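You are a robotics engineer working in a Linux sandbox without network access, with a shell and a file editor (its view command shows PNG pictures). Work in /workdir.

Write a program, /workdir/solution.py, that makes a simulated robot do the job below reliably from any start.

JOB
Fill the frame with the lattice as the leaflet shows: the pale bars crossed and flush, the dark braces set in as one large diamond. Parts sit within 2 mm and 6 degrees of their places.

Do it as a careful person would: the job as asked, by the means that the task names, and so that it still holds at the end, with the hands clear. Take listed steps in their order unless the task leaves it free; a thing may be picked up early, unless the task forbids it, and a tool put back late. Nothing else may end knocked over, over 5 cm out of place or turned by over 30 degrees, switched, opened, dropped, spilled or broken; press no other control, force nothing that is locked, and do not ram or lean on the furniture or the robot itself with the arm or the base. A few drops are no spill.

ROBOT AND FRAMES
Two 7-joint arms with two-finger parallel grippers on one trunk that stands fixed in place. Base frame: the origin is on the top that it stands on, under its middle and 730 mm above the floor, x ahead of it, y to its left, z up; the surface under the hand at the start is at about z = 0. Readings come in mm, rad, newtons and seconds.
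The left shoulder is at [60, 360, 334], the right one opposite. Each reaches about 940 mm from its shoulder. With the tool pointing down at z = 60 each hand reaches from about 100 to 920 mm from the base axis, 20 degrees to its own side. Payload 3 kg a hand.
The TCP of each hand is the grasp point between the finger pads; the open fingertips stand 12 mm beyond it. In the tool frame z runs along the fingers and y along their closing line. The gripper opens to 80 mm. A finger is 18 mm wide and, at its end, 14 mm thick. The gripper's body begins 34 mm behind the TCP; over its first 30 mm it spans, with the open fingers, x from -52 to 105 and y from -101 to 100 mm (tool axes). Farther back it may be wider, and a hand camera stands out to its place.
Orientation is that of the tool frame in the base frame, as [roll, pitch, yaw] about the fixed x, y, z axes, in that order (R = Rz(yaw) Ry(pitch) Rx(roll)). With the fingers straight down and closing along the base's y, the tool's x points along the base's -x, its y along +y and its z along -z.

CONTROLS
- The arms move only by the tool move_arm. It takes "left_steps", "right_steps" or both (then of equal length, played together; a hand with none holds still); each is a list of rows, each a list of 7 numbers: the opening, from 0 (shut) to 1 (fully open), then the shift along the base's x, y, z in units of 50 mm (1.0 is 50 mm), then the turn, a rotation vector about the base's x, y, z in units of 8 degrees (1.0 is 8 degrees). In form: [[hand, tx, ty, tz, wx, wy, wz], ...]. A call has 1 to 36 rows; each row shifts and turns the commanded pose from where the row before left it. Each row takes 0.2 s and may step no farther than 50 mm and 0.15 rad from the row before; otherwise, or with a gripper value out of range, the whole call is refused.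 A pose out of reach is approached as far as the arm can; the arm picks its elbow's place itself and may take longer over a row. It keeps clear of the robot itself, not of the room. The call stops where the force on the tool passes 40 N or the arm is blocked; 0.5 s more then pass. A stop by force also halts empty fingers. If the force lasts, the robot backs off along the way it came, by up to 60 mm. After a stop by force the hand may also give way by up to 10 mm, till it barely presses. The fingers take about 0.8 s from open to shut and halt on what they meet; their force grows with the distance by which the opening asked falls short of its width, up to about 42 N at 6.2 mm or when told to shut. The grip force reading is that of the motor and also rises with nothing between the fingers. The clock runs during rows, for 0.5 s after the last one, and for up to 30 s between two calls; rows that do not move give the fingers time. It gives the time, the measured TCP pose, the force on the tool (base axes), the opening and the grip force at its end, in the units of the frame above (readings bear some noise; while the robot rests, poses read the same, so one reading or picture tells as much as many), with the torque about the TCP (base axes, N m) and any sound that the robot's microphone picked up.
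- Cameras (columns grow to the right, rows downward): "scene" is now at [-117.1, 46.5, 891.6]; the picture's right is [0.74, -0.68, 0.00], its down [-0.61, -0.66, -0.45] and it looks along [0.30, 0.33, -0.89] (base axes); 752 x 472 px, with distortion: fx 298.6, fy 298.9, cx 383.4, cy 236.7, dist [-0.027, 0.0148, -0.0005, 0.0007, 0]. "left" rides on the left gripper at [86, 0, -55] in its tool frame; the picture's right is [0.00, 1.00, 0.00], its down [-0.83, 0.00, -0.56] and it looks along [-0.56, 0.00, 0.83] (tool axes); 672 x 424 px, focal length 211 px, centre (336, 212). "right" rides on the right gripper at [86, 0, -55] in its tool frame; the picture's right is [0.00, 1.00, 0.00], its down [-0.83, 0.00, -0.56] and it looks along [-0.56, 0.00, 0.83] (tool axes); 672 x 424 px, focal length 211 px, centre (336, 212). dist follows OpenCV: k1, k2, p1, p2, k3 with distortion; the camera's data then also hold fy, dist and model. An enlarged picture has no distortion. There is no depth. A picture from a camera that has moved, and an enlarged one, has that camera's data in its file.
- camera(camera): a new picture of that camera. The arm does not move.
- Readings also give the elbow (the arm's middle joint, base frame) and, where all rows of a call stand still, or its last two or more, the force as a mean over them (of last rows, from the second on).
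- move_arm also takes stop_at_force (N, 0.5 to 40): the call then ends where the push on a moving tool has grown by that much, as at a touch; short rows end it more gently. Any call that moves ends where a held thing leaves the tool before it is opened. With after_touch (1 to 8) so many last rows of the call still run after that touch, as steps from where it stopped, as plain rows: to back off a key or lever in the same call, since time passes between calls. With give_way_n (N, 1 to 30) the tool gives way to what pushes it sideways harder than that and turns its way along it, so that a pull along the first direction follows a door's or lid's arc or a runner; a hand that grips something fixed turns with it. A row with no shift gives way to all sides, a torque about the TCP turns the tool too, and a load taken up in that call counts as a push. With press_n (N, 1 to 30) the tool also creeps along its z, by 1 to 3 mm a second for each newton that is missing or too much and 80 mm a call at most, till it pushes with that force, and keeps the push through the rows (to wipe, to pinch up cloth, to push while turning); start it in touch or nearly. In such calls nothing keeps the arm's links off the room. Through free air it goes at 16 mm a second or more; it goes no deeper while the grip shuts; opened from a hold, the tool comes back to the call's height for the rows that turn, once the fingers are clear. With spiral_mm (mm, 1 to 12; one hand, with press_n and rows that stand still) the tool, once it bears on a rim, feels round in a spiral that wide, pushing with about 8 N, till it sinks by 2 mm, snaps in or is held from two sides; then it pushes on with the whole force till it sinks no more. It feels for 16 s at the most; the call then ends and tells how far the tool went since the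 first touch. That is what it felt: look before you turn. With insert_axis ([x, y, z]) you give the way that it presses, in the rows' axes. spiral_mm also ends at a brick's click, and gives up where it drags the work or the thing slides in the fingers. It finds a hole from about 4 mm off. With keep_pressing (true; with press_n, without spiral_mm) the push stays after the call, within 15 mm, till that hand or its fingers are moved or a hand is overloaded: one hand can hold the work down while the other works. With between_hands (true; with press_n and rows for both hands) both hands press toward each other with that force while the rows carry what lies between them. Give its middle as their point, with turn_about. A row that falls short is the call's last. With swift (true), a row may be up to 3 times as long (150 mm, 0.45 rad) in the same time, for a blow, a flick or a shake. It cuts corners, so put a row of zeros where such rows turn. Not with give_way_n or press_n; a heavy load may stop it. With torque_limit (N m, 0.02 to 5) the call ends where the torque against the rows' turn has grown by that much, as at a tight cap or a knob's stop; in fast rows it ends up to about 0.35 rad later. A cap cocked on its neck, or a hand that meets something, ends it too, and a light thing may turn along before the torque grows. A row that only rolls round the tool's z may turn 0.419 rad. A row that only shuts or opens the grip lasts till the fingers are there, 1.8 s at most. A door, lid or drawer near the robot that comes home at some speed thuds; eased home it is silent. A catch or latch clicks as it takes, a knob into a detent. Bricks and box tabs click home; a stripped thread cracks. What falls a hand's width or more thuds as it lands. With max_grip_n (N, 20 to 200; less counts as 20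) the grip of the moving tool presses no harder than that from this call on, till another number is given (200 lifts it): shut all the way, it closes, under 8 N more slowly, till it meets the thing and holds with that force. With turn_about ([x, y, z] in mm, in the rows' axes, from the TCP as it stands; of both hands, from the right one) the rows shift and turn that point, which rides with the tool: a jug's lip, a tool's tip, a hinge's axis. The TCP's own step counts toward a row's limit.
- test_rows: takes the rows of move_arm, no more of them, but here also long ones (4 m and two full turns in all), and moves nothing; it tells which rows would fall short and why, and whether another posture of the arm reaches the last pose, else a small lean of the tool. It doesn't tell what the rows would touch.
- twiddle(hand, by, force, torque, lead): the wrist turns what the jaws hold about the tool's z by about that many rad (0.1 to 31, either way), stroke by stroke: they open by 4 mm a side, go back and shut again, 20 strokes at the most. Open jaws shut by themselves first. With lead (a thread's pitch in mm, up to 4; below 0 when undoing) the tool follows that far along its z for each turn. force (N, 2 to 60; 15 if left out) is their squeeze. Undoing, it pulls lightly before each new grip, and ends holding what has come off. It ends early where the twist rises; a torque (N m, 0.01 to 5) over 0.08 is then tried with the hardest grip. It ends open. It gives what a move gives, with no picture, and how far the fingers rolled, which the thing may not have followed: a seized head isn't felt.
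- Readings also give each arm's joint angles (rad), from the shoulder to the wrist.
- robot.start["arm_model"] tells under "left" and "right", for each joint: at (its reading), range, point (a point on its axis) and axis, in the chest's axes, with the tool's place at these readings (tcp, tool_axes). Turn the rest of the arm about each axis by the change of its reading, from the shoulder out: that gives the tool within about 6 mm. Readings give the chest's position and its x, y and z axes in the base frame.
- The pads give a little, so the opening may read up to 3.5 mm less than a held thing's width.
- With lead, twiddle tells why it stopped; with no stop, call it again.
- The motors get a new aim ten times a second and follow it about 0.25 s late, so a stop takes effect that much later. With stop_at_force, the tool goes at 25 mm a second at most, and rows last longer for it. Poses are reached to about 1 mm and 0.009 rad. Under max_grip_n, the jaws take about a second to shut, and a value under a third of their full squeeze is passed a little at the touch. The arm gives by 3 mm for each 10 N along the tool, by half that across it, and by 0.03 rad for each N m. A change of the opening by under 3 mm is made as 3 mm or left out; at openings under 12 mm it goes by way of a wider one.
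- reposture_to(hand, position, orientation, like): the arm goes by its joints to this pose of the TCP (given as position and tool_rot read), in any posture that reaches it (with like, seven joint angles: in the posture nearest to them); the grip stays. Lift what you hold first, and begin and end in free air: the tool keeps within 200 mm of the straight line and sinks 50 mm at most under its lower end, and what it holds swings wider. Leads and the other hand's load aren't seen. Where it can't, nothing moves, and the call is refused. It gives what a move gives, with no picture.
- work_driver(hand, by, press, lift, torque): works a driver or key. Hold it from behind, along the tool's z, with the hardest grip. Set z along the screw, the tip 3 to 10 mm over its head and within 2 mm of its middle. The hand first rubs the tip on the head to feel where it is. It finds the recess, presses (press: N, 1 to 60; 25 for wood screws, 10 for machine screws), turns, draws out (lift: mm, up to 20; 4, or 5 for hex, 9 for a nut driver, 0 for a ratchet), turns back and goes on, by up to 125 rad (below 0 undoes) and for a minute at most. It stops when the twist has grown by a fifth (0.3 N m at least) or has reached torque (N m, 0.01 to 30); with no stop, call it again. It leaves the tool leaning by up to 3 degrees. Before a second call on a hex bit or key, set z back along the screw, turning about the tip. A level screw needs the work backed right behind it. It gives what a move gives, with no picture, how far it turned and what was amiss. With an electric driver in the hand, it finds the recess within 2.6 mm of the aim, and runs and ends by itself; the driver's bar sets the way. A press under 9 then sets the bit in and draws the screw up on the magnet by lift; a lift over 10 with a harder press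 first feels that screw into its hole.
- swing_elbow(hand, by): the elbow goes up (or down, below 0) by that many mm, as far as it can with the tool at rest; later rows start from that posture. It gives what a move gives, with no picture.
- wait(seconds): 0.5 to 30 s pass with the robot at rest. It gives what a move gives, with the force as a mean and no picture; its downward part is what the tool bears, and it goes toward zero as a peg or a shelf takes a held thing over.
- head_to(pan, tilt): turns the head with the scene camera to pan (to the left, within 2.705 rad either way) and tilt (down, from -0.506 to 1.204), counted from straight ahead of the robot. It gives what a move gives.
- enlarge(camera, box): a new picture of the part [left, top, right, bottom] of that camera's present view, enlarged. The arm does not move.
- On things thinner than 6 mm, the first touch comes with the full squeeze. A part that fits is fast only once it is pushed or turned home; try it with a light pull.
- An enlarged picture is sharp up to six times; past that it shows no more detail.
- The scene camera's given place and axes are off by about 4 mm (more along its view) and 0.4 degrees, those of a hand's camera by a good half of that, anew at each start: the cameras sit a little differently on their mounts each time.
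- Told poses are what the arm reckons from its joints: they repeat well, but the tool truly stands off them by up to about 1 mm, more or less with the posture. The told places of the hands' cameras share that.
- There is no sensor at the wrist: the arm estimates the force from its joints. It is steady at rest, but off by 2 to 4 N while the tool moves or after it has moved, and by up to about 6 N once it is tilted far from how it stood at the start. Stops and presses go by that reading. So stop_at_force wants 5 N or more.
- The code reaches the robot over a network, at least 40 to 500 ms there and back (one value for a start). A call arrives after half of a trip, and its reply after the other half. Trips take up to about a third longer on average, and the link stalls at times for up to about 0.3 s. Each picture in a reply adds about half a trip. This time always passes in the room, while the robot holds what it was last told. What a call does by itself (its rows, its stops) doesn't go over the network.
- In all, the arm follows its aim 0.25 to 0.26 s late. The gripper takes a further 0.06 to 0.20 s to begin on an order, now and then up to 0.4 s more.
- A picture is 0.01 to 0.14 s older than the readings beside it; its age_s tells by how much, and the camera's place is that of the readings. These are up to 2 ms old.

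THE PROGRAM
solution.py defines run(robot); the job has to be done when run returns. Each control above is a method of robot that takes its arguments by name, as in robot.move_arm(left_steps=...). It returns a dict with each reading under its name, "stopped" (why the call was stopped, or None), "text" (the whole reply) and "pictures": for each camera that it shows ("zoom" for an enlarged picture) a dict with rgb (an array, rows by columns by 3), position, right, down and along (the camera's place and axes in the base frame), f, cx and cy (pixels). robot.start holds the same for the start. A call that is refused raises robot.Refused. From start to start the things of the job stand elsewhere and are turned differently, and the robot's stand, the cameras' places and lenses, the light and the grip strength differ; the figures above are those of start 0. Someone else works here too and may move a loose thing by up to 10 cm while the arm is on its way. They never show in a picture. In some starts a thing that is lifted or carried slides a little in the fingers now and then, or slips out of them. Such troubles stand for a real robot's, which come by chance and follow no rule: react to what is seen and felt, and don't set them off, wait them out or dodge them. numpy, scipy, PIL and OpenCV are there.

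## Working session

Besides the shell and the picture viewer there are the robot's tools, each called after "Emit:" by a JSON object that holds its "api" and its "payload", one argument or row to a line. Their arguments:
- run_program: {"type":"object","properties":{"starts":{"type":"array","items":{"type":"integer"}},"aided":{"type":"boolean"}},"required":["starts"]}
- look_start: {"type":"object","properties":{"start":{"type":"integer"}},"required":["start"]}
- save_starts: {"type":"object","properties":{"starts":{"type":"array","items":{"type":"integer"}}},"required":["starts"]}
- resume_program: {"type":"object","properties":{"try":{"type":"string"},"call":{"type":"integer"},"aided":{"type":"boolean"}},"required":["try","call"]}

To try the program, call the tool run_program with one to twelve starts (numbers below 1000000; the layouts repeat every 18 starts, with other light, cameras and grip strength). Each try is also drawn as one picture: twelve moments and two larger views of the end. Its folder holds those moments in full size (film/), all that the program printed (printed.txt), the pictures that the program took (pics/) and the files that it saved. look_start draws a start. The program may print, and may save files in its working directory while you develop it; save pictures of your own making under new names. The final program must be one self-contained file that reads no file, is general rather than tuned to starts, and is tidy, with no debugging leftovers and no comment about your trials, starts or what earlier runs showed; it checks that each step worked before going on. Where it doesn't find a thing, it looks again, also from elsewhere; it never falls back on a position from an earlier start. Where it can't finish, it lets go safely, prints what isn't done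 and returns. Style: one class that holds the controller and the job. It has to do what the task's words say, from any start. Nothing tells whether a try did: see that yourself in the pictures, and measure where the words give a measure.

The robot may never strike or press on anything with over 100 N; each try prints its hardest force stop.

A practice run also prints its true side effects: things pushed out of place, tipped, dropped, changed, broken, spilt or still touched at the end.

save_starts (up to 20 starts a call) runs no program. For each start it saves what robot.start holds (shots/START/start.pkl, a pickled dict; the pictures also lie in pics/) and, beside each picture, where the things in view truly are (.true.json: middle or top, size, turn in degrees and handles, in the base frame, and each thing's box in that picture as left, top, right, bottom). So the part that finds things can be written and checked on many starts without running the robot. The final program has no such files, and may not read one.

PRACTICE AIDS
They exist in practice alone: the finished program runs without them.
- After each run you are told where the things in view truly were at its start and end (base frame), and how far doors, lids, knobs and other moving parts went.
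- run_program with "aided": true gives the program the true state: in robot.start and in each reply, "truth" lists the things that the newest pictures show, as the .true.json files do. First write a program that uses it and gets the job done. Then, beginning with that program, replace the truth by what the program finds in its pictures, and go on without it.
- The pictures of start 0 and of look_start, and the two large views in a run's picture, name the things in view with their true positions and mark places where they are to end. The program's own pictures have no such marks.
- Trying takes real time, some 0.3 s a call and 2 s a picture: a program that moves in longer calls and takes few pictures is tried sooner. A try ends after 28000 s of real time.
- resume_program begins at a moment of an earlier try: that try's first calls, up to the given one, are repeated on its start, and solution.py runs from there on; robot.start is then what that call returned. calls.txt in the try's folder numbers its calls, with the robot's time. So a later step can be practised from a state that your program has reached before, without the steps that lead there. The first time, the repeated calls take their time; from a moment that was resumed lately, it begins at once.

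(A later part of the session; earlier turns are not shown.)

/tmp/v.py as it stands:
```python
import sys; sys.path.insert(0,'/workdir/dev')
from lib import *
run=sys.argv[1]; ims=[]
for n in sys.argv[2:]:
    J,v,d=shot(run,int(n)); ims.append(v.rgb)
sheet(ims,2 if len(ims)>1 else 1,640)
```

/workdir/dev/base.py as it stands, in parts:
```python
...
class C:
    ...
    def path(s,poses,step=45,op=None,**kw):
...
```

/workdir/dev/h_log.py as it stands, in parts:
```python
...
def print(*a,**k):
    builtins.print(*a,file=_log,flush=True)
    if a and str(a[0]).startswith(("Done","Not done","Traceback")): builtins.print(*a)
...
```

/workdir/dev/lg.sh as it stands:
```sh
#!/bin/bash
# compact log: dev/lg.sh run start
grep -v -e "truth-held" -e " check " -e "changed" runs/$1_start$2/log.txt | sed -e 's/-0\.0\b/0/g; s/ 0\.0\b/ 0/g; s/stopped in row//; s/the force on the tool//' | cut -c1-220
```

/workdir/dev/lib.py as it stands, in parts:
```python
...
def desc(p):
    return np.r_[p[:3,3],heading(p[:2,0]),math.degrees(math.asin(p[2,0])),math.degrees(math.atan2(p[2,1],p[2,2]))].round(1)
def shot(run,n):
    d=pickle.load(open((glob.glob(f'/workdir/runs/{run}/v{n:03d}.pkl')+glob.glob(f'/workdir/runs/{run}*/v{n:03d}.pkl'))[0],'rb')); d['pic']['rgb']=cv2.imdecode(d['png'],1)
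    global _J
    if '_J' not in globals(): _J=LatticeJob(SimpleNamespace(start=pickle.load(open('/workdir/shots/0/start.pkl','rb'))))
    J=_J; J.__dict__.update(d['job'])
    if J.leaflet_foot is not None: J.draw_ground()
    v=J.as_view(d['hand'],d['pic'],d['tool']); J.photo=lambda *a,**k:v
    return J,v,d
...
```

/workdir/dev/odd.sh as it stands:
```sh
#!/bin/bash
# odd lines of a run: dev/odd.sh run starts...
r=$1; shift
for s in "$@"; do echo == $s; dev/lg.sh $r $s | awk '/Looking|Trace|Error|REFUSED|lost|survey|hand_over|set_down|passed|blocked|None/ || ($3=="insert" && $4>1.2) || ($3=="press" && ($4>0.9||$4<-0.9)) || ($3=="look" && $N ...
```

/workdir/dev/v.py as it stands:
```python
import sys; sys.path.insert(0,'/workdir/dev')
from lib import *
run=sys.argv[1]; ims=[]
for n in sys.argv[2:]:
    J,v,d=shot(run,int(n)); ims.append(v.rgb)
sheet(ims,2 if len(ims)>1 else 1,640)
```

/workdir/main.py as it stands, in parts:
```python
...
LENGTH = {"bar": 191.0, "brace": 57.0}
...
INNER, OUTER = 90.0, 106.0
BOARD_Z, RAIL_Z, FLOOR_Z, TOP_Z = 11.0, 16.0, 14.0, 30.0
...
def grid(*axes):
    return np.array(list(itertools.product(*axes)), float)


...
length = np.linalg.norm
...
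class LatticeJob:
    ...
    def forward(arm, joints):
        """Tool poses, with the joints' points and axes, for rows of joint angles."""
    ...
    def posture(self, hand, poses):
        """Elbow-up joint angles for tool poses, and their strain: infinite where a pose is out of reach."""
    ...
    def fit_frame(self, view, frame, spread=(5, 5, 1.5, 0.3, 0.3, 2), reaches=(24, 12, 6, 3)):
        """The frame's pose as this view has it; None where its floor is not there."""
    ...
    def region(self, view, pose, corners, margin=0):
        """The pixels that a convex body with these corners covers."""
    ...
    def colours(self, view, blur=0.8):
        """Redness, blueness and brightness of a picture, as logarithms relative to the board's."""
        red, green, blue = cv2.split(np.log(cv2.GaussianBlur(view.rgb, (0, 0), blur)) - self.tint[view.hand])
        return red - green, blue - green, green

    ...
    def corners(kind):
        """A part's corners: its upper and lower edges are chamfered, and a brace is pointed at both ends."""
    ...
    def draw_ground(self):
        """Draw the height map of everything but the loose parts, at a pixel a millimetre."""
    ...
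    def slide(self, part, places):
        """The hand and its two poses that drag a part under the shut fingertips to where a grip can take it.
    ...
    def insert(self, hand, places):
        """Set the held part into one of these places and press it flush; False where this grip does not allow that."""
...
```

```bash
cd /workdir && W=190 N=16 dev/odd.sh 024 1 6 7 8 9 10 11 13 14 17
```

```text
== 1
  97 #17 survey (6 8) [292.6 349.9 0 0 0 0.2]
 138 #18 lost 0.00 5.00 [284.1 647.1 74.1]
Looking again: the left hand does not hold its bar.
 181 #28 survey (6 8) [292.6 349.9 0 0 0 0.2]
 306 #31 set_down left [168.6 74.5 19.0]
 393 #34 REFUSED left [118.6 23.3 63.1 -117.4 -117.4 -18.8]
 393 #34 REFUSED left [93.7 -1.8 63.1 -117.4 -117.4 -18.8]
 408 #34 set_down left [168.6 74.5 19.0]
 448 #36 insert 4.14 [-1.2 -0.3 -4.0 0 -0.1 -0.1] (-4.40 -8.50 10.10)
 460 #37 insert 3.88 [-0.6 -0.4 -4.0 -0.1 -0.2 0.1] (-2.20 -4.60 2.80)
 467 #37    stop right None [4.6 -7.6 0.7] (1.10 -3.00 0.20)
 538 #39 level 2.07 (0.40 3.30 1.90)
 539 #40 measure [0.6 0.2 0.2 0 0.2 0] [-0.4 -0.2 0.1 0 0 -0.2] 0.83 0.69
 562 #40 press 10.80 -0.04 left 10.52 [223.5 303.4] [317.4 252.0]
 592 #40 press 8.40 -0.14 left 10.57 [223.5 303.4] [317.4 252.0]
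Looking again: a bar is not flush.
== 6
  88 #17 survey (6 8) [342.5 -100.2 0 0 0 -0.4]
 732 #44 measure [-0.5 0.3 -0.4 -0.1 0.1 0.3] [-0.2 0.4 0 0.1 0 0.1] 0.70 0.70
 769 #46 measure [1.1 1.0 0 0 0.2 0] [0.5 0.3 -0.1 0 0 0.1] 0.61 0.42
== 7
 115 #17 survey (6 8) [343.9 200.0 0 0 0 0.1]
 226 #20 level 5.67 (0.00 -0.60 0.20)
 316 #22 hand_over left right
 318 #22    stop left None [1.9 -3.0 -126.9] (-0.80 0.30 -0.40)
 337 #22 set_down right [319.6 -50.1 19.0]
 431 #25 lost 0.00 5.00 [459.9 396.0 74.0]
Looking again: the left hand does not hold its bar.
 484 #35 survey (5 8) [343.9 200.0 0 0 0 0.1]
 620 #37    stop left row 11 (left hand): F passed its l [0.8 -0.5 7.2] (-0.20 1.50 0.80)
 693 #39    stop left row 11 (left hand): F passed its l [1.1 -0.1 6.8] (-0.80 -0.70 0.90)
1115 #54 set_down left [469.3 75.3 19.0]
1168 #57 look brace [-1.0 0 0 0 0 0] 0.00
Looking again: a brace is not where it was.
1227 #67 survey (0 1) [343.9 200.0 0 0 0 0.1]
1277 #68 hand_over left right
1294 #68 set_down right [394.6 -49.9 19.0]
== 8
 101 #17 survey (6 8) [342.3 0.4 0 0 0 0.2]
 264 #22 look bar [-0.1 0.3 0 0 0 -1.3] 0.67
 290 #24 insert 2.31 [-0.7 -0.1 -2.3 -0.2 -0.3 -0.1] (-1.40 -3.50 6.30)
 304 #25 insert 2.43 [-0.8 -0.3 -2.4 -0.2 -0.3 -0.2] (-1.80 -2.00 6.90)
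 456 #30 insert 6.48 [-0.2 -0.4 -6.5 -0.4 0 -0.1] (-0.20 1.10 0.40)
 654 #37 insert 1.21 [0.0 -0.3 -1.2 0 -0.1 0] (-0.40 -2.20 -0.10)
 920 #46 set_down left [167.6 -100.1 8.0]
 987 #49 hand_over right right
 999 #49 set_down right [467.7 -149.2 13.5]
1037 #50 hand_over right left
1062 #50 set_down left [392.7 -149.5 19.0]
== 9
  84 #17 survey (6 8) [342.6 249.8 0 0 0 0.2]
 213 #21 plan None
 229 #21    stop left row 14 (left hand): F passed its l [9.7 -7.5 -0.2] (2.10 0.60 1.40)
 270 #31 survey (4 8) [342.6 249.8 0 0 0 0.2]
 327 #32 hand_over left right
 342 #32 set_down right [318.4 -0.3 19.0]
 350 #33 lost 0.00 5.00 [293.8 -0.6 68.8]
Looking again: the right hand does not hold its bar.
 387 #43 survey (4 8) [342.6 249.8 0 0 0 0.2]
 482 #46 lost 0.00 5.00 [418.5 547.0 72.4]
Looking again: the left hand does not hold its bar.
 517 #56 survey (3 8) [342.6 249.8 0 0 0 0.2]
 577 #58    stop left row 11 (left hand): F passed its l [1.8 -0.5 7.0] (1.80 0.60 1.50)
 655 #61 lost 0.00 5.00 [395.8 462.8 74.9]
Looking again: the left hand does not hold its bar.
 690 #71 survey (1 8) [344.6 250.5 0 0 0 0.3]
== 10
 102 #17 survey (6 8) [343.2 99.5 0 0 0 0.1]
 266 #22 set_down right [168.1 199.3 8.0]
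 646 #36    stop left row 11 (left hand): F passed its l [0.3 -0.5 6.8] (-0.50 -0.20 -0.20)
 688 #38    stop left row 10 (left hand): F passed its l [-0.2 0.2 7.0] (0.20 -0.50 1.60)
 722 #39 set_down right [468.5 -150.3 19.0]
 792 #42 set_down left [443.0 249.6 19.0]
 844 #45 hand_over left left
 854 #45 set_down left [168.3 -50.7 2.5]
 898 #46 hand_over right left
 922 #46 set_down left [368.3 -50.4 19.0]
 990 #49 hand_over left left
1002 #49 set_down left [243.5 -175.6 13.5]
1048 #50 hand_over right left
1071 #50 set_down left [318.3 -50.5 19.0]
== 11
  89 #17 survey (6 8) [343.3 0.1 0 0 0 0]
 278 #22 hand_over right left
 294 #22 set_down left [368.4 150.0 19.0]
 381 #26 insert 5.88 [0 0.6 -5.9 -0.2 0 0] (-0.20 1.50 -0.50)
 408 #27    stop left row 10 (left hand): F passed its l [-0.3 0.1 6.9] (2.40 0.20 1.10)
 793 #43 measure [-0.3 0.4 -0.1 0 0 0.5] [0.0 0.3 0 0 0 0.1] 0.63 0.63
 851 #44 set_down right [468.2 -125.0 19.0]
 889 #46    stop right row 11 (right hand): F passed its  [0.6 0.9 6.6] (-0.70 0.30 1.20)
 901 #47 hand_over right right
 914 #47 set_down right [468.1 -250.0 13.5]
 957 #49 hand_over right left
 982 #49 set_down left [393.2 -150.0 19.0]
== 13
 117 #17 survey (6 8) [293.0 350.2 0 0 0 0.2]
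 234 #20 set_down left [294.4 0.2 19.0]
 367 #23 hand_over left right
 386 #23 set_down right [319.5 -24.7 19.0]
 425 #25 insert 3.70 [-1.5 0 -3.4 -0.1 0.1 -0.2] (-1.20 -2.90 8.30)
 545 #28 press 10.90 -0.14 left 10.51 [223.9 303.6] [317.9 252.2]
 580 #28 press 8.00 -0.24 left 10.57 [223.9 303.6] [317.9 252.2]
Looking again: a bar is not flush.
 643 #36 survey (3 8) [293.0 350.2 0 0 0 0.2]
 726 #38 measure [1.2 -0.8 -0.1 0.1 0.1 -0.4] [0.0 -0.4 0 0 0 -0.4] 0.92 0.59
 752 #38 press 11.10 -0.34 left 11.50 [223.7 349.9] [317.9 252.2]
 788 #38 press 7.60 -0.44 left 11.77 [223.7 349.9] [317.9 252.2]
 803 #38    stop left row 10 (left hand): F passed its l [0.2 0.1 7.0] (0.50 2.70 1.00)
Looking again: a bar is not flush.
 852 #46 survey (2 8) [293.0 350.2 0 0 0 0.2]
 968 #48 press 11.30 -0.24 left 10.69 [223.5 396.1] [317.1 448.2]
== 14
 100 #17 survey (6 8) [342.7 -0.2 0 0 0 -0.1]
 420 #27 insert 6.80 [-0.4 -0.7 -6.8 -0.2 -0.1 0] (-1.90 -1.50 1.00)
 756 #38 REFUSED left [248.4 -384.7 77.0 168.7 -62.7 0]
 785 #39 set_down left [417.9 149.7 19.0]
 867 #42 set_down left [142.5 -99.9 8.0]
 952 #45 hand_over left right
 972 #45 set_down right [417.9 149.7 19.0]
1048 #48 hand_over right right
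1062 #48 set_down right [467.3 -250.4 13.5]
1100 #49 hand_over right left
1127 #49 set_down left [392.5 -150.3 19.0]
== 17
 105 #17 survey (6 8) [342.6 351.0 0 0 0 0.1]
 288 #22 hand_over left right
 305 #22 set_down right [243.2 -74.1 8.0]
 465 #28 measure [0.5 -1.9 0.1 0.2 0.2 0] [-1.4 -0.2 0.1 0 0 -0.2] 0.82 0.69
 864 #42    stop left row 10 (left hand): F passed its l [0.1 0.2 6.8] (-2.60 -2.10 0.00)
 952 #45 hand_over right left
 971 #45 set_down left [417.9 101.1 19.0]
```

```bash
cd /workdir && dev/lg.sh 024 15 | sed -n 1,75p | cut -c1-170; python3 dev/v.py 024_start12 49 50
```

```text
  94 #17 survey (6 8) [342.3 100.9 0 0 0 0.3]
  94 #17 plan (right bar [333.6 369.6 19.0 0 0 90.0] 10 2.93)
 126 #18 look bar [1.3 0.8 0 0 0 0.4] 0.91
 139 #18 level -0.12 (0.40 0.80 3.20)
 140 #19 measure [-0.6 0.4 0 0 0 0] [-0.1 0.8 0 -0.1 0 0.1] 0.84 0.99
 146 #19 insert 0.16 [-0.1 -0.4 -0.2 -0.1 0 -0.2] (-0.10 -1.00 4.70)
 162 #19 press -0.30 -0.10 right 2.25 [296.5 29.9] [319.8 2.7]
 176 #19 press 0.10 -0.40 right 3.16 [295.6 171.3] [272.3 198.4]
 176 #19 plan (right bar [249.7 369.6 19.0 0 0 90.0] 580 5.87)
 179 #20 look bar [1.6 1.2 0 0 0 0.3] 0.88
 179 #20 plan (right bar [248.5 371.1 19.0 0 0 90.3] 940 9.63)
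 182 #21 look bar [0.8 0.2 0 0 0 0.1] 0.87
 194 #21 level 0.16 (-0.20 -0.10 0.80)
 196 #22 measure [-0.3 0.5 0.5 0 0 0.4] [0.5 0 0.1 0 0 -0.1] 0.99 1.00
 201 #22 insert 1.38 [-1.1 0.1 -1.0 -0.3 -0.6 0] (-0.40 -0.90 2.80)
 218 #22 press 2.80 -0.30 right 2.39 [389.0 30.5] [366.0 3.0]
 230 #22 press 15.20 -0.40 right 3.64 [388.1 171.8] [364.8 199.0]
 245 #22 press 3.00 -0.30 right 2.43 [389.0 30.5] [366.0 3.0]
 249 #22    stop right row 2 (right hand): F passed its l [-0.4 -0.5 2.3] (0.30 0.80 4.00)
 259 #22 press 15.00 -0.10 right 3.64 [388.1 171.8] [364.8 199.0]
Looking again: a bar is not flush.
 287 #30 survey (5 8) [342.3 100.9 0 0 0 0.3]
 322 #30 press 3.10 -0.20 left 2.29 [389.0 30.5] [366.0 3.0]
 334 #30 press 15.60 -0.10 left 2.51 [388.1 171.8] [411.1 199.3]
 349 #30 press 3.30 -0.40 left 2.35 [389.0 30.5] [366.0 3.0]
 353 #30    stop left row 2 (left hand): F passed its li [0.1 -0.4 3.2] (-0.90 -0.20 4.70)
 362 #30 press 15.50 -0.30 left 2.51 [388.1 171.8] [411.1 199.3]
Looking again: a bar is not flush.
 397 #38 survey (6 8) [342.3 100.9 0 0 0 0.3]
 429 #38 press -0.10 -0.10 right 2.32 [296.5 29.9] [319.8 2.7]
 443 #38 press -0.30 -0.10 right 3.16 [295.6 171.3] [272.3 198.4]
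 457 #38 press 3.00 -0.20 right 2.45 [389.0 30.5] [366.0 3.0]
 469 #38 press 15.40 -0.20 right 3.63 [388.1 171.8] [364.8 199.0]
 484 #38 press 2.80 0.00 right 2.44 [389.0 30.5] [366.0 3.0]
 497 #38 press 15.30 -0.20 right 3.64 [388.1 171.8] [364.8 199.0]
Looking again: a bar is not flush.
 533 #46 survey (5 8) [342.3 100.9 0 0 0 0.3]
 567 #46 press 3.50 -0.50 left 2.29 [389.0 30.5] [366.0 3.0]
 578 #46    stop left row 11 (left hand): F passed its l [0.8 -0.1 6.8] (0.00 0.20 -2.10)
 579 #46 press 15.60 -0.20 left 2.51 [388.1 171.8] [411.1 199.3]
 594 #46 press 3.30 -0.20 left 2.34 [389.0 30.5] [366.0 3.0]
 607 #46 press 15.70 -0.50 left 2.51 [388.1 171.8] [411.1 199.3]
Looking again: a bar is not flush.
 642 #54 survey (6 8) [342.3 100.9 0 0 0 0.3]
 671 #54 press 0.00 -0.40 right 2.32 [296.5 29.9] [319.8 2.7]
 686 #54 press 0.10 -0.30 right 3.16 [295.6 171.3] [272.3 198.4]
 686 #54 plan (left bar [387.3 102.6 29.7 3.8 -3.7 91.5] 485 1.34)
 697 #55 look bar [0.2 0.1 0 0 0 -0.1] 0.87
 708 #55 level -0.52 (1.30 -0.40 1.50)
 710 #56 measure [0.8 -0.5 0.2 0 0 -0.3] [-0.6 0.2 0 0 0 0.1] 0.65 0.99
 715 #56 insert -0.13 [0.5 -0.1 0.2 -0.4 -0.1 0] (0.00 -0.80 0.20)
 732 #56 press -0.40 -0.30 left 2.26 [342.7 30.2] [319.8 2.7]
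 745 #56 press 0.00 -0.28 left 3.04 [340.1 178.1] [363.1 205.5]
 745 #56 plan (right bar [193.9 355.5 8.1 0 0 89.4] 1545 30.67)
 760 #57 look bar [0 0.1 0 0 0 0.3] 0.90
 784 #57 set_down right [143.1 -25.3 8.0]
 784 #57 plan (left bar [143.1 -25.3 8.0 0 0 -90.0] 370 2.28)
 797 #58 look bar [0.1 0.6 0 0 0 0] 0.89
 810 #58 level -0.60 (-1.20 -0.70 2.80)
 811 #59 measure [1.0 -0.6 0.2 0.1 0.1 -0.2] [0.3 -0.1 0 0 0 0.1] 0.65 0.99
 816 #59 insert -0.12 [0.4 -0.1 0.2 0 0.1 -0.2] (-0.60 -0.90 1.70)
 833 #59 press 0.40 -0.60 left 2.34 [389.0 30.5] [366.0 3.0]
 840 #59    stop left row 10 (left hand): F passed its l [-0.4 -0.3 6.7] (-2.90 -0.50 -0.60)
 847 #59 press 0.00 -0.30 left 2.51 [388.1 171.8] [411.1 199.3]
 847 #59 plan (left bar [459.4 370.1 18.9 -127.2 -127.3 0] 125 1.25)
 851 #60 look bar [0.2 0.2 0 0 0 -0.1] 0.99
 864 #60 level 0.19 (-1.70 -1.00 0.90)
 866 #61 measure [0.9 0 0.6 -0.1 0.1 -0.2] [-0.3 -0.1 0 0 0 0] 0.72 0.84
 871 #61 insert 5.83 [0.0 -0.1 -5.8 -0.1 0.1 0.2] (0.00 -1.00 -0.80)
 877 #61 level -0.24 (-2.40 -0.70 1.40)
 878 #62 measure [0.6 -0.2 0.1 0 0.2 -0.3] [0 0.1 0 0 0 0.1] 0.70 0.83
 883 #62 insert 0.52 [0.4 -0.5 -0.5 -0.2 -0.1 0] (0.90 -0.40 0.20)
 899 #62 press 0.00 -0.38 left 2.57 [265.4 55.9] [238.2 32.6]
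 914 #62 press 0.00 -0.20 left 2.36 [413.3 55.0] [440.5 78.3]
 914 #62 plan (left bar [417.3 370.2 19.0 -127.2 -127.4 0] 305 1.52)
```

View /tmp/a.png

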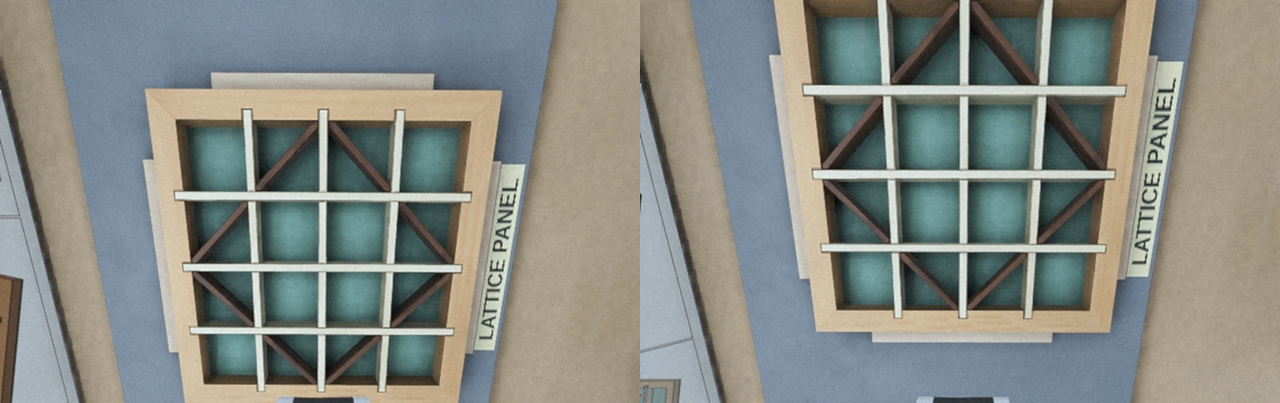

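```bash
cd /workdir && dev/lg.sh 024 9 | sed -n 14,24p | cut -c1-190; echo; dev/lg.sh 024 13 | sed -n 24,100p | grep -v -e level -e look -e "measure" | cut -c1-150; cat dev/t_check.py
```

```text
 200 #21 press -0.10 0.12 left 2.98 [344.6 185.7] [367.8 158.4]
 213 #21 press 0.20 -0.09 left 4.51 [339.0 323.9] [362.0 351.3]
 213 #21 plan None
 229 #21    stop left row 14 (left hand): F passed its l [9.7 -7.5 -0.2] (2.10 0.60 1.40)
 229 #21 drag 0.48 [11.0 -7.8 0.3] (2.10 0.60 1.40)
 270 #31 survey (4 8) [342.6 249.8 0 0 0 0.2]
 270 #31 plan (left bar [167.3 538.4 2.4 -70.6 -67.2 67.2] 1160 48.41)
 298 #32 look bar [-1.2 0 0.5 0 0 0] 0.91
 327 #32 hand_over left right
 342 #32 set_down right [318.4 -0.3 19.0]
 342 #32 plan (right bar [318.4 -0.3 19.0 0 0 180.0] 125 1.91)

 425 #25 insert 3.70 [-1.5 0 -3.4 -0.1 0.1 -0.2] (-1.20 -2.90 8.30)
 440 #26 insert 0.70 [-0.2 0.2 -0.7 0.1 -0.1 0.1] (-0.10 -0.90 1.40)
 460 #26 press 0.20 -0.60 right 4.00 [247.0 279.3] [224.0 251.9]
 481 #26 press -0.10 -0.49 right 10.49 [243.0 424.1] [191.8 283.8]
 481 #26 plan (left bar [326.4 620.5 19.0 -127.2 -127.3 0] 665 2.26)
 524 #28 insert 0.22 [0.2 0.5 -0.3 -0.1 0 -0.2] (0.80 2.20 0.80)
 545 #28 press 10.90 -0.14 left 10.51 [223.9 303.6] [317.9 252.2]
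 562 #28 press 0.10 -0.18 left 3.30 [357.3 302.4] [384.7 279.4]
 580 #28 press 8.00 -0.24 left 10.57 [223.9 303.6] [317.9 252.2]
 597 #28 press -0.30 -0.08 left 3.29 [357.3 302.4] [384.7 279.4]
Looking again: a bar is not flush.
 643 #36 survey (3 8) [293.0 350.2 0 0 0 0.2]
 674 #36 press 0.20 -0.60 right 4.72 [222.5 303.6] [224.0 251.9]
 692 #36 press 0.10 -0.60 right 4.87 [363.9 304.2] [391.3 281.2]
 692 #36 plan (left bar [368.4 620.6 19.0 -127.3 -127.3 0] 1025 2.40)
 732 #38 insert 0.28 [-0.2 0.3 -0.2 0 -0.1 -0.1] (1.00 2.00 0.00)
 752 #38 press 11.10 -0.34 left 11.50 [223.7 349.9] [317.9 252.2]
 770 #38 press 0.30 -0.19 left 3.45 [359.0 349.2] [386.4 326.1]
 788 #38 press 7.60 -0.44 left 11.77 [223.7 349.9] [317.9 252.2]
 803 #38    stop left row 10 (left hand): F passed its l [0.2 0.1 7.0] (0.50 2.70 1.00)
 805 #38 press -0.40 0.01 left 3.45 [359.0 349.2] [386.4 326.1]
Looking again: a bar is not flush.
 852 #46 survey (2 8) [293.0 350.2 0 0 0 0.2]
 891 #46 press -0.50 -0.29 right 7.14 [218.9 353.3] [191.8 283.8]
 909 #46 press 0.00 -0.50 right 5.69 [363.7 350.4] [391.1 327.4]
 909 #46 plan (left bar [410.7 620.5 19.1 127.3 127.2 0] 665 2.48)
 948 #48 insert -0.16 [0.6 0.5 0 -0.1 0 -0.1] (0.70 0.80 -0.90)
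 968 #48 press 11.30 -0.24 left 10.69 [223.5 396.1] [317.1 448.2]
 984 #48 press 0.00 -0.19 left 3.63 [358.7 396.7] [386.1 373.6]
1002 #48 press 8.20 -0.34 left 10.78 [223.5 396.1] [317.1 448.2]
1019 #48 press -0.50 0.31 left 3.63 [358.7 396.7] [386.1 373.6]
Looking again: a bar is not flush.
1068 #56 survey (1 8) [294.7 349.3 0 0 0 -0.1]
1097 #56 press 0.00 -0.50 right 9.09 [224.2 395.7] [225.2 251.5]
1116 #56 press 0.10 -0.59 right 8.40 [370.2 396.7] [397.5 373.5]
1116 #56 plan (left brace [288.5 79.6 19.0 0 0 142.3] 504 1.61)
1156 #58 insert -0.32 [-0.1 0.1 0.3 0 -0.2 -0.3] (-0.90 -0.60 -1.50)
1175 #58 press 0.20 -0.28 left 3.31 [359.4 377.1] [388.0 377.0]
1175 #58 plan (left brace [308.5 212.0 19.0 0 0 164.7] 728 2.52)
1203 #60 insert 0.24 [0.3 0.5 -0.1 0 0.3 -0.2] (0.60 -0.20 0.20)
1222 #60 press -0.10 -0.09 left 4.94 [313.3 419.9] [313.4 448.5]
1222 #60 plan (right brace [151.0 11.4 19.0 0 0 34.0] 168 2.91)
1266 #62 insert -0.30 [0 -0.8 0.3 -0.2 0 0] (1.10 -2.30 -0.60)
1287 #62 press 0.30 -0.60 right 7.74 [225.4 372.6] [225.2 251.5]
1287 #62 plan (right brace [166.4 78.8 19.0 0 0 147.9] 224 3.31)
1318 #64 insert -0.71 [0.3 0.4 0.8 -0.1 -0.1 0.2] (-0.20 0.10 -1.00)
1338 #64 press -0.10 -0.49 right 7.97 [274.2 423.0] [274.3 451.6]
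1338 #64 plan (left brace [445.7 175.4 19.0 0 0 22.7] 448 1.71)
import sys; sys.path.insert(0,'/workdir/dev')
from lib import *
import os
np.set_printoptions(precision=2)
for folder in sorted(sum([glob.glob(f'/workdir/runs/{r}_start*') for r in sys.argv[1:]],[])):
    run=os.path.basename(folder); N=len(glob.glob(folder+'/v*.pkl'))
    for n in range(max(1,N-8),N+1):
        try: J,v,d=shot(run,n)
        except Exception as e: continue
        if J.frame is None or length(v.told[:2,3]-J.frame[:2,3])>160 or v.told[2,3]<190 or not any(p.done for p in J.places): continue
        out=[]; J.note=lambda *a:out.append(a[3][0])
        done=[p.done for p in J.places]
        try: J.check_frame([v])
        except Surprise: print(run,n,"no frame"); continue
        print(run,n,' '.join('%2.0f'%(o*100) if o<1 else ' -' for o in out))
```

```bash
cd /workdir && cat > /tmp/t.py <<'EOF'
import sys; sys.path.insert(0,'/workdir/dev')
from lib import *
J,v,d=shot('024_start9',21)
for p in J.places[:2]: p.done=True
J.draw_ground()
print([(p.kind,desc(p.pose)) for p in J.parts if p.kind=='bar'])
print([(t['name'],t['centre'],t['yaw'],t['tilt']) for t in shot('024_start9',12)[2]['truth'] if 'bar' in t['name']])
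EOF
python3 /tmp/t.py; grep -n "press_n" runs/024_start9/calls.txt | cut -c1-600; python3 dev/v.py 024_start9 10 11 22 23
```

```text
[('bar', array([179. , 526.8,   2.5,  85.6,  -0. , -90. ])), ('bar', array([461. , 521.2,  19. ,  89.9,   0. , 180. ])), ('bar', array([418.9, 521.2,  19. ,  90. ,   0. , 180. ])), ('bar', array([377. , 520.9,  19. ,  90. ,   0. , 180. ]))]
[('notched bar', [250.0, 520.0, 19.0], -90.0, 0), ('notched bar', [178.0, 527.0, 3.0], -95.0, 90), ('notched bar', [334.0, 520.0, 19.0], -90.0, 0), ('notched bar', [376.0, 520.0, 19.0], -90.0, 180), ('notched bar', [418.0, 520.0, 19.0], -90.0, 180), ('notched bar', [460.0, 520.0, 19.0], -90.0, 180)]
```

View /tmp/a.png

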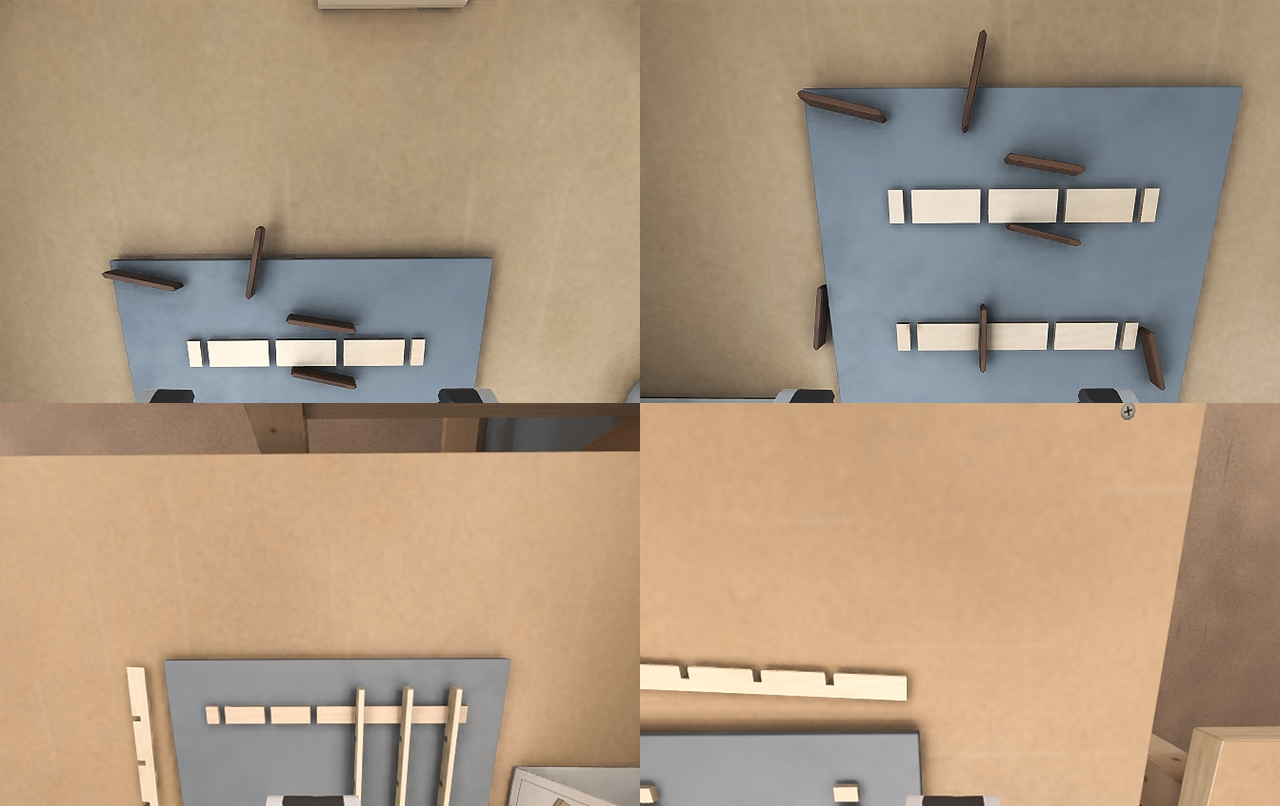

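```bash
cd /workdir && head -3 runs/024_start9/calls.txt | cut -c1-300; awk '{ if ($0 ~ /2(1[4-9]|2[0-9]|3[0-2])\.[0-9]/) print }' runs/024_start9/calls.txt | cut -c1-330 | head -20; cat > /tmp/t.py <<'EOF'
import sys; sys.path.insert(0,'/workdir/dev')
from lib import *
J,v,d=shot('024_start9',21)
for p in J.places[:2]: p.done=True
part=[p for p in J.parts if p.kind=='bar'][0]
J.parts=[p for p in J.parts if p is not part]; J.draw_ground()
h,a,b=J.slide(part,[J.places[2]])
print(h); print(a.round(2)); print(b.round(2))
q,s=J.posture(h,np.array([a,b])); print(q,s, J.arms[h].low,J.arms[h].high)
print(J.forward(J.arms[h],q)[1].round(0))
EOF
python3 /tmp/t.py
```

```text
1 1.5 s move_arm
2 4.2 s reposture_to
3 6.4 s move_arm
129 217.3 s test_rows
130 220.8 s move_arm
131 223.4 s move_arm
132 225.6 s move_arm
133 228.8 s move_arm
134 230.4 s move_arm
135 230.4 s test_rows
750 1214.2 s reposture_to
751 1214.3 s test_rows
752 1216.4 s move_arm
753 1216.5 s enlarge
754 1216.5 s test_rows
755 1217.9 s move_arm
756 1218.0 s enlarge
757 1219.7 s move_arm
758 1221.7 s move_arm
759 1223.6 s reposture_to
left
[[ -0.54  -0.83  -0.17 181.79]
 [ -0.79   0.56  -0.26 595.14]
 [  0.31   0.    -0.95  19.22]
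 [  0.     0.     0.     1.  ]]
[[ -0.49  -0.86  -0.16 156.14]
 [ -0.82   0.51  -0.27 616.32]
 [  0.31   0.    -0.95  19.22]
 [  0.     0.     0.     1.  ]]
[[-1.09  0.22 -0.    2.89 -0.11  0.35 -0.01]
 [-1.21  0.23 -0.    2.86 -0.16  0.36 -0.03]] [0.37 0.31] [-2.86 -1.73 -2.86  0.62 -2.86 -0.58 -3.65] [2.86 1.73 2.86 3.04 2.86 3.12 2.08]
[[[ 60. 360. 334.]
  [ 60. 360. 334.]
  [ 92. 422. 642.]
  [129. 493. 624.]
  [172. 578. 243.]
  [172. 578. 243.]
  [199. 621. 114.]]

 [[ 60. 360. 334.]
  [ 60. 360. 334.]
  [ 85. 428. 642.]
  [113. 503. 623.]
  [148. 598. 243.]
  [148. 598. 243.]
  [172. 643. 114.]]]
```

```bash
cd /workdir && cat > /tmp/t.py <<'EOF'
import sys,os; sys.path.insert(0,'/workdir/dev')
from lib import *
for folder in sorted(glob.glob('/workdir/runs/02[234]_start*')):
    run=os.path.basename(folder); N=len(glob.glob(folder+'/v*.pkl'))
    for n in range(N,max(1,N-22),-1):
        J,v,d=shot(run,n)
        if J.frame is None or length(v.told[:2,3]-J.frame[:2,3])>120 or v.told[2,3]<190 or not all(p.done for p in J.places): continue
        f=J.fit_frame(v,J.frame)
        if f is None: print(run,n,'no frame'); continue
        red,blue,_=J.colours(v)
        B={k:np.any([J.region(v,f@p.pose,J.corners(k)) for p in J.places if p.kind==k],axis=0) for k in LENGTH}
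        floor,op=(J.region(v,f,grid((-INNER, INNER), (-INNER, INNER), [z])) for z in (FLOOR_Z, TOP_Z))
        bare=ndimage.binary_erosion(floor&op&~B['bar']&~B['brace'],iterations=2)
        print(run,v.hand[0],'floor',np.percentile(red[bare],[5,50,95]),'bar',np.percentile(red[ndimage.binary_erosion(B['bar'])],[5,20,50]),'brace',np.percentile(red[ndimage.binary_erosion(B['brace'])],[5,50])); break
EOF
python3 /tmp/t.py
```

```text
022_start0 l floor [-0.24 -0.21 -0.16] bar [0.08 0.1  0.11] brace [0.07 0.31]
022_start2 r floor [-0.23 -0.21 -0.16] bar [0.09 0.11 0.12] brace [0.1  0.31]
022_start4 r floor [-0.23 -0.2  -0.15] bar [0.1  0.11 0.12] brace [0.07 0.3 ]
022_start5 l floor [-0.23 -0.2  -0.17] bar [0.07 0.08 0.1 ] brace [0.05 0.31]
023_start0 l floor [-0.23 -0.2  -0.16] bar [0.09 0.1  0.11] brace [0.08 0.31]
023_start16 l floor [-0.23 -0.21 -0.17] bar [0.08 0.1  0.11] brace [0.06 0.3 ]
023_start3 r floor [-0.23 -0.21 -0.17] bar [0.09 0.11 0.12] brace [0.08 0.31]
023_start9 l floor [-0.22 -0.2  -0.16] bar [0.09 0.1  0.11] brace [0.06 0.32]
024_start1 l floor [-0.23 -0.21 -0.17] bar [0.09 0.11 0.12] brace [0.1  0.33]
024_start10 l floor [-0.24 -0.21 -0.16] bar [0.09 0.12 0.13] brace [0.03 0.31]
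024_start11 r floor [-0.24 -0.21 -0.17] bar [0.09 0.11 0.12] brace [0.07 0.31]
024_start12 r floor [-0.24 -0.21 -0.17] bar [0.08 0.11 0.12] brace [0.05 0.3 ]
024_start13 l floor [-0.23 -0.2  -0.15] bar [0.07 0.07 0.08] brace [0.07 0.33]
024_start14 r floor [-0.23 -0.21 -0.17] bar [0.08 0.1  0.11] brace [0.06 0.3 ]
024_start17 l floor [-0.23 -0.2  -0.17] bar [0.09 0.11 0.12] brace [0.09 0.31]
024_start6 l floor [-0.23 -0.2  -0.16] bar [0.04 0.06 0.09] brace [0.06 0.31]
024_start7 l floor [-0.22 -0.2  -0.18] bar [0.08 0.11 0.11] brace [0.05 0.31]
024_start8 r floor [-0.24 -0.21 -0.15] bar [0.09 0.11 0.12] brace [0.09 0.31]
024_start9 l floor [-0.22 -0.2  -0.16] bar [0.08 0.09 0.11] brace [0.09 0.32]
```

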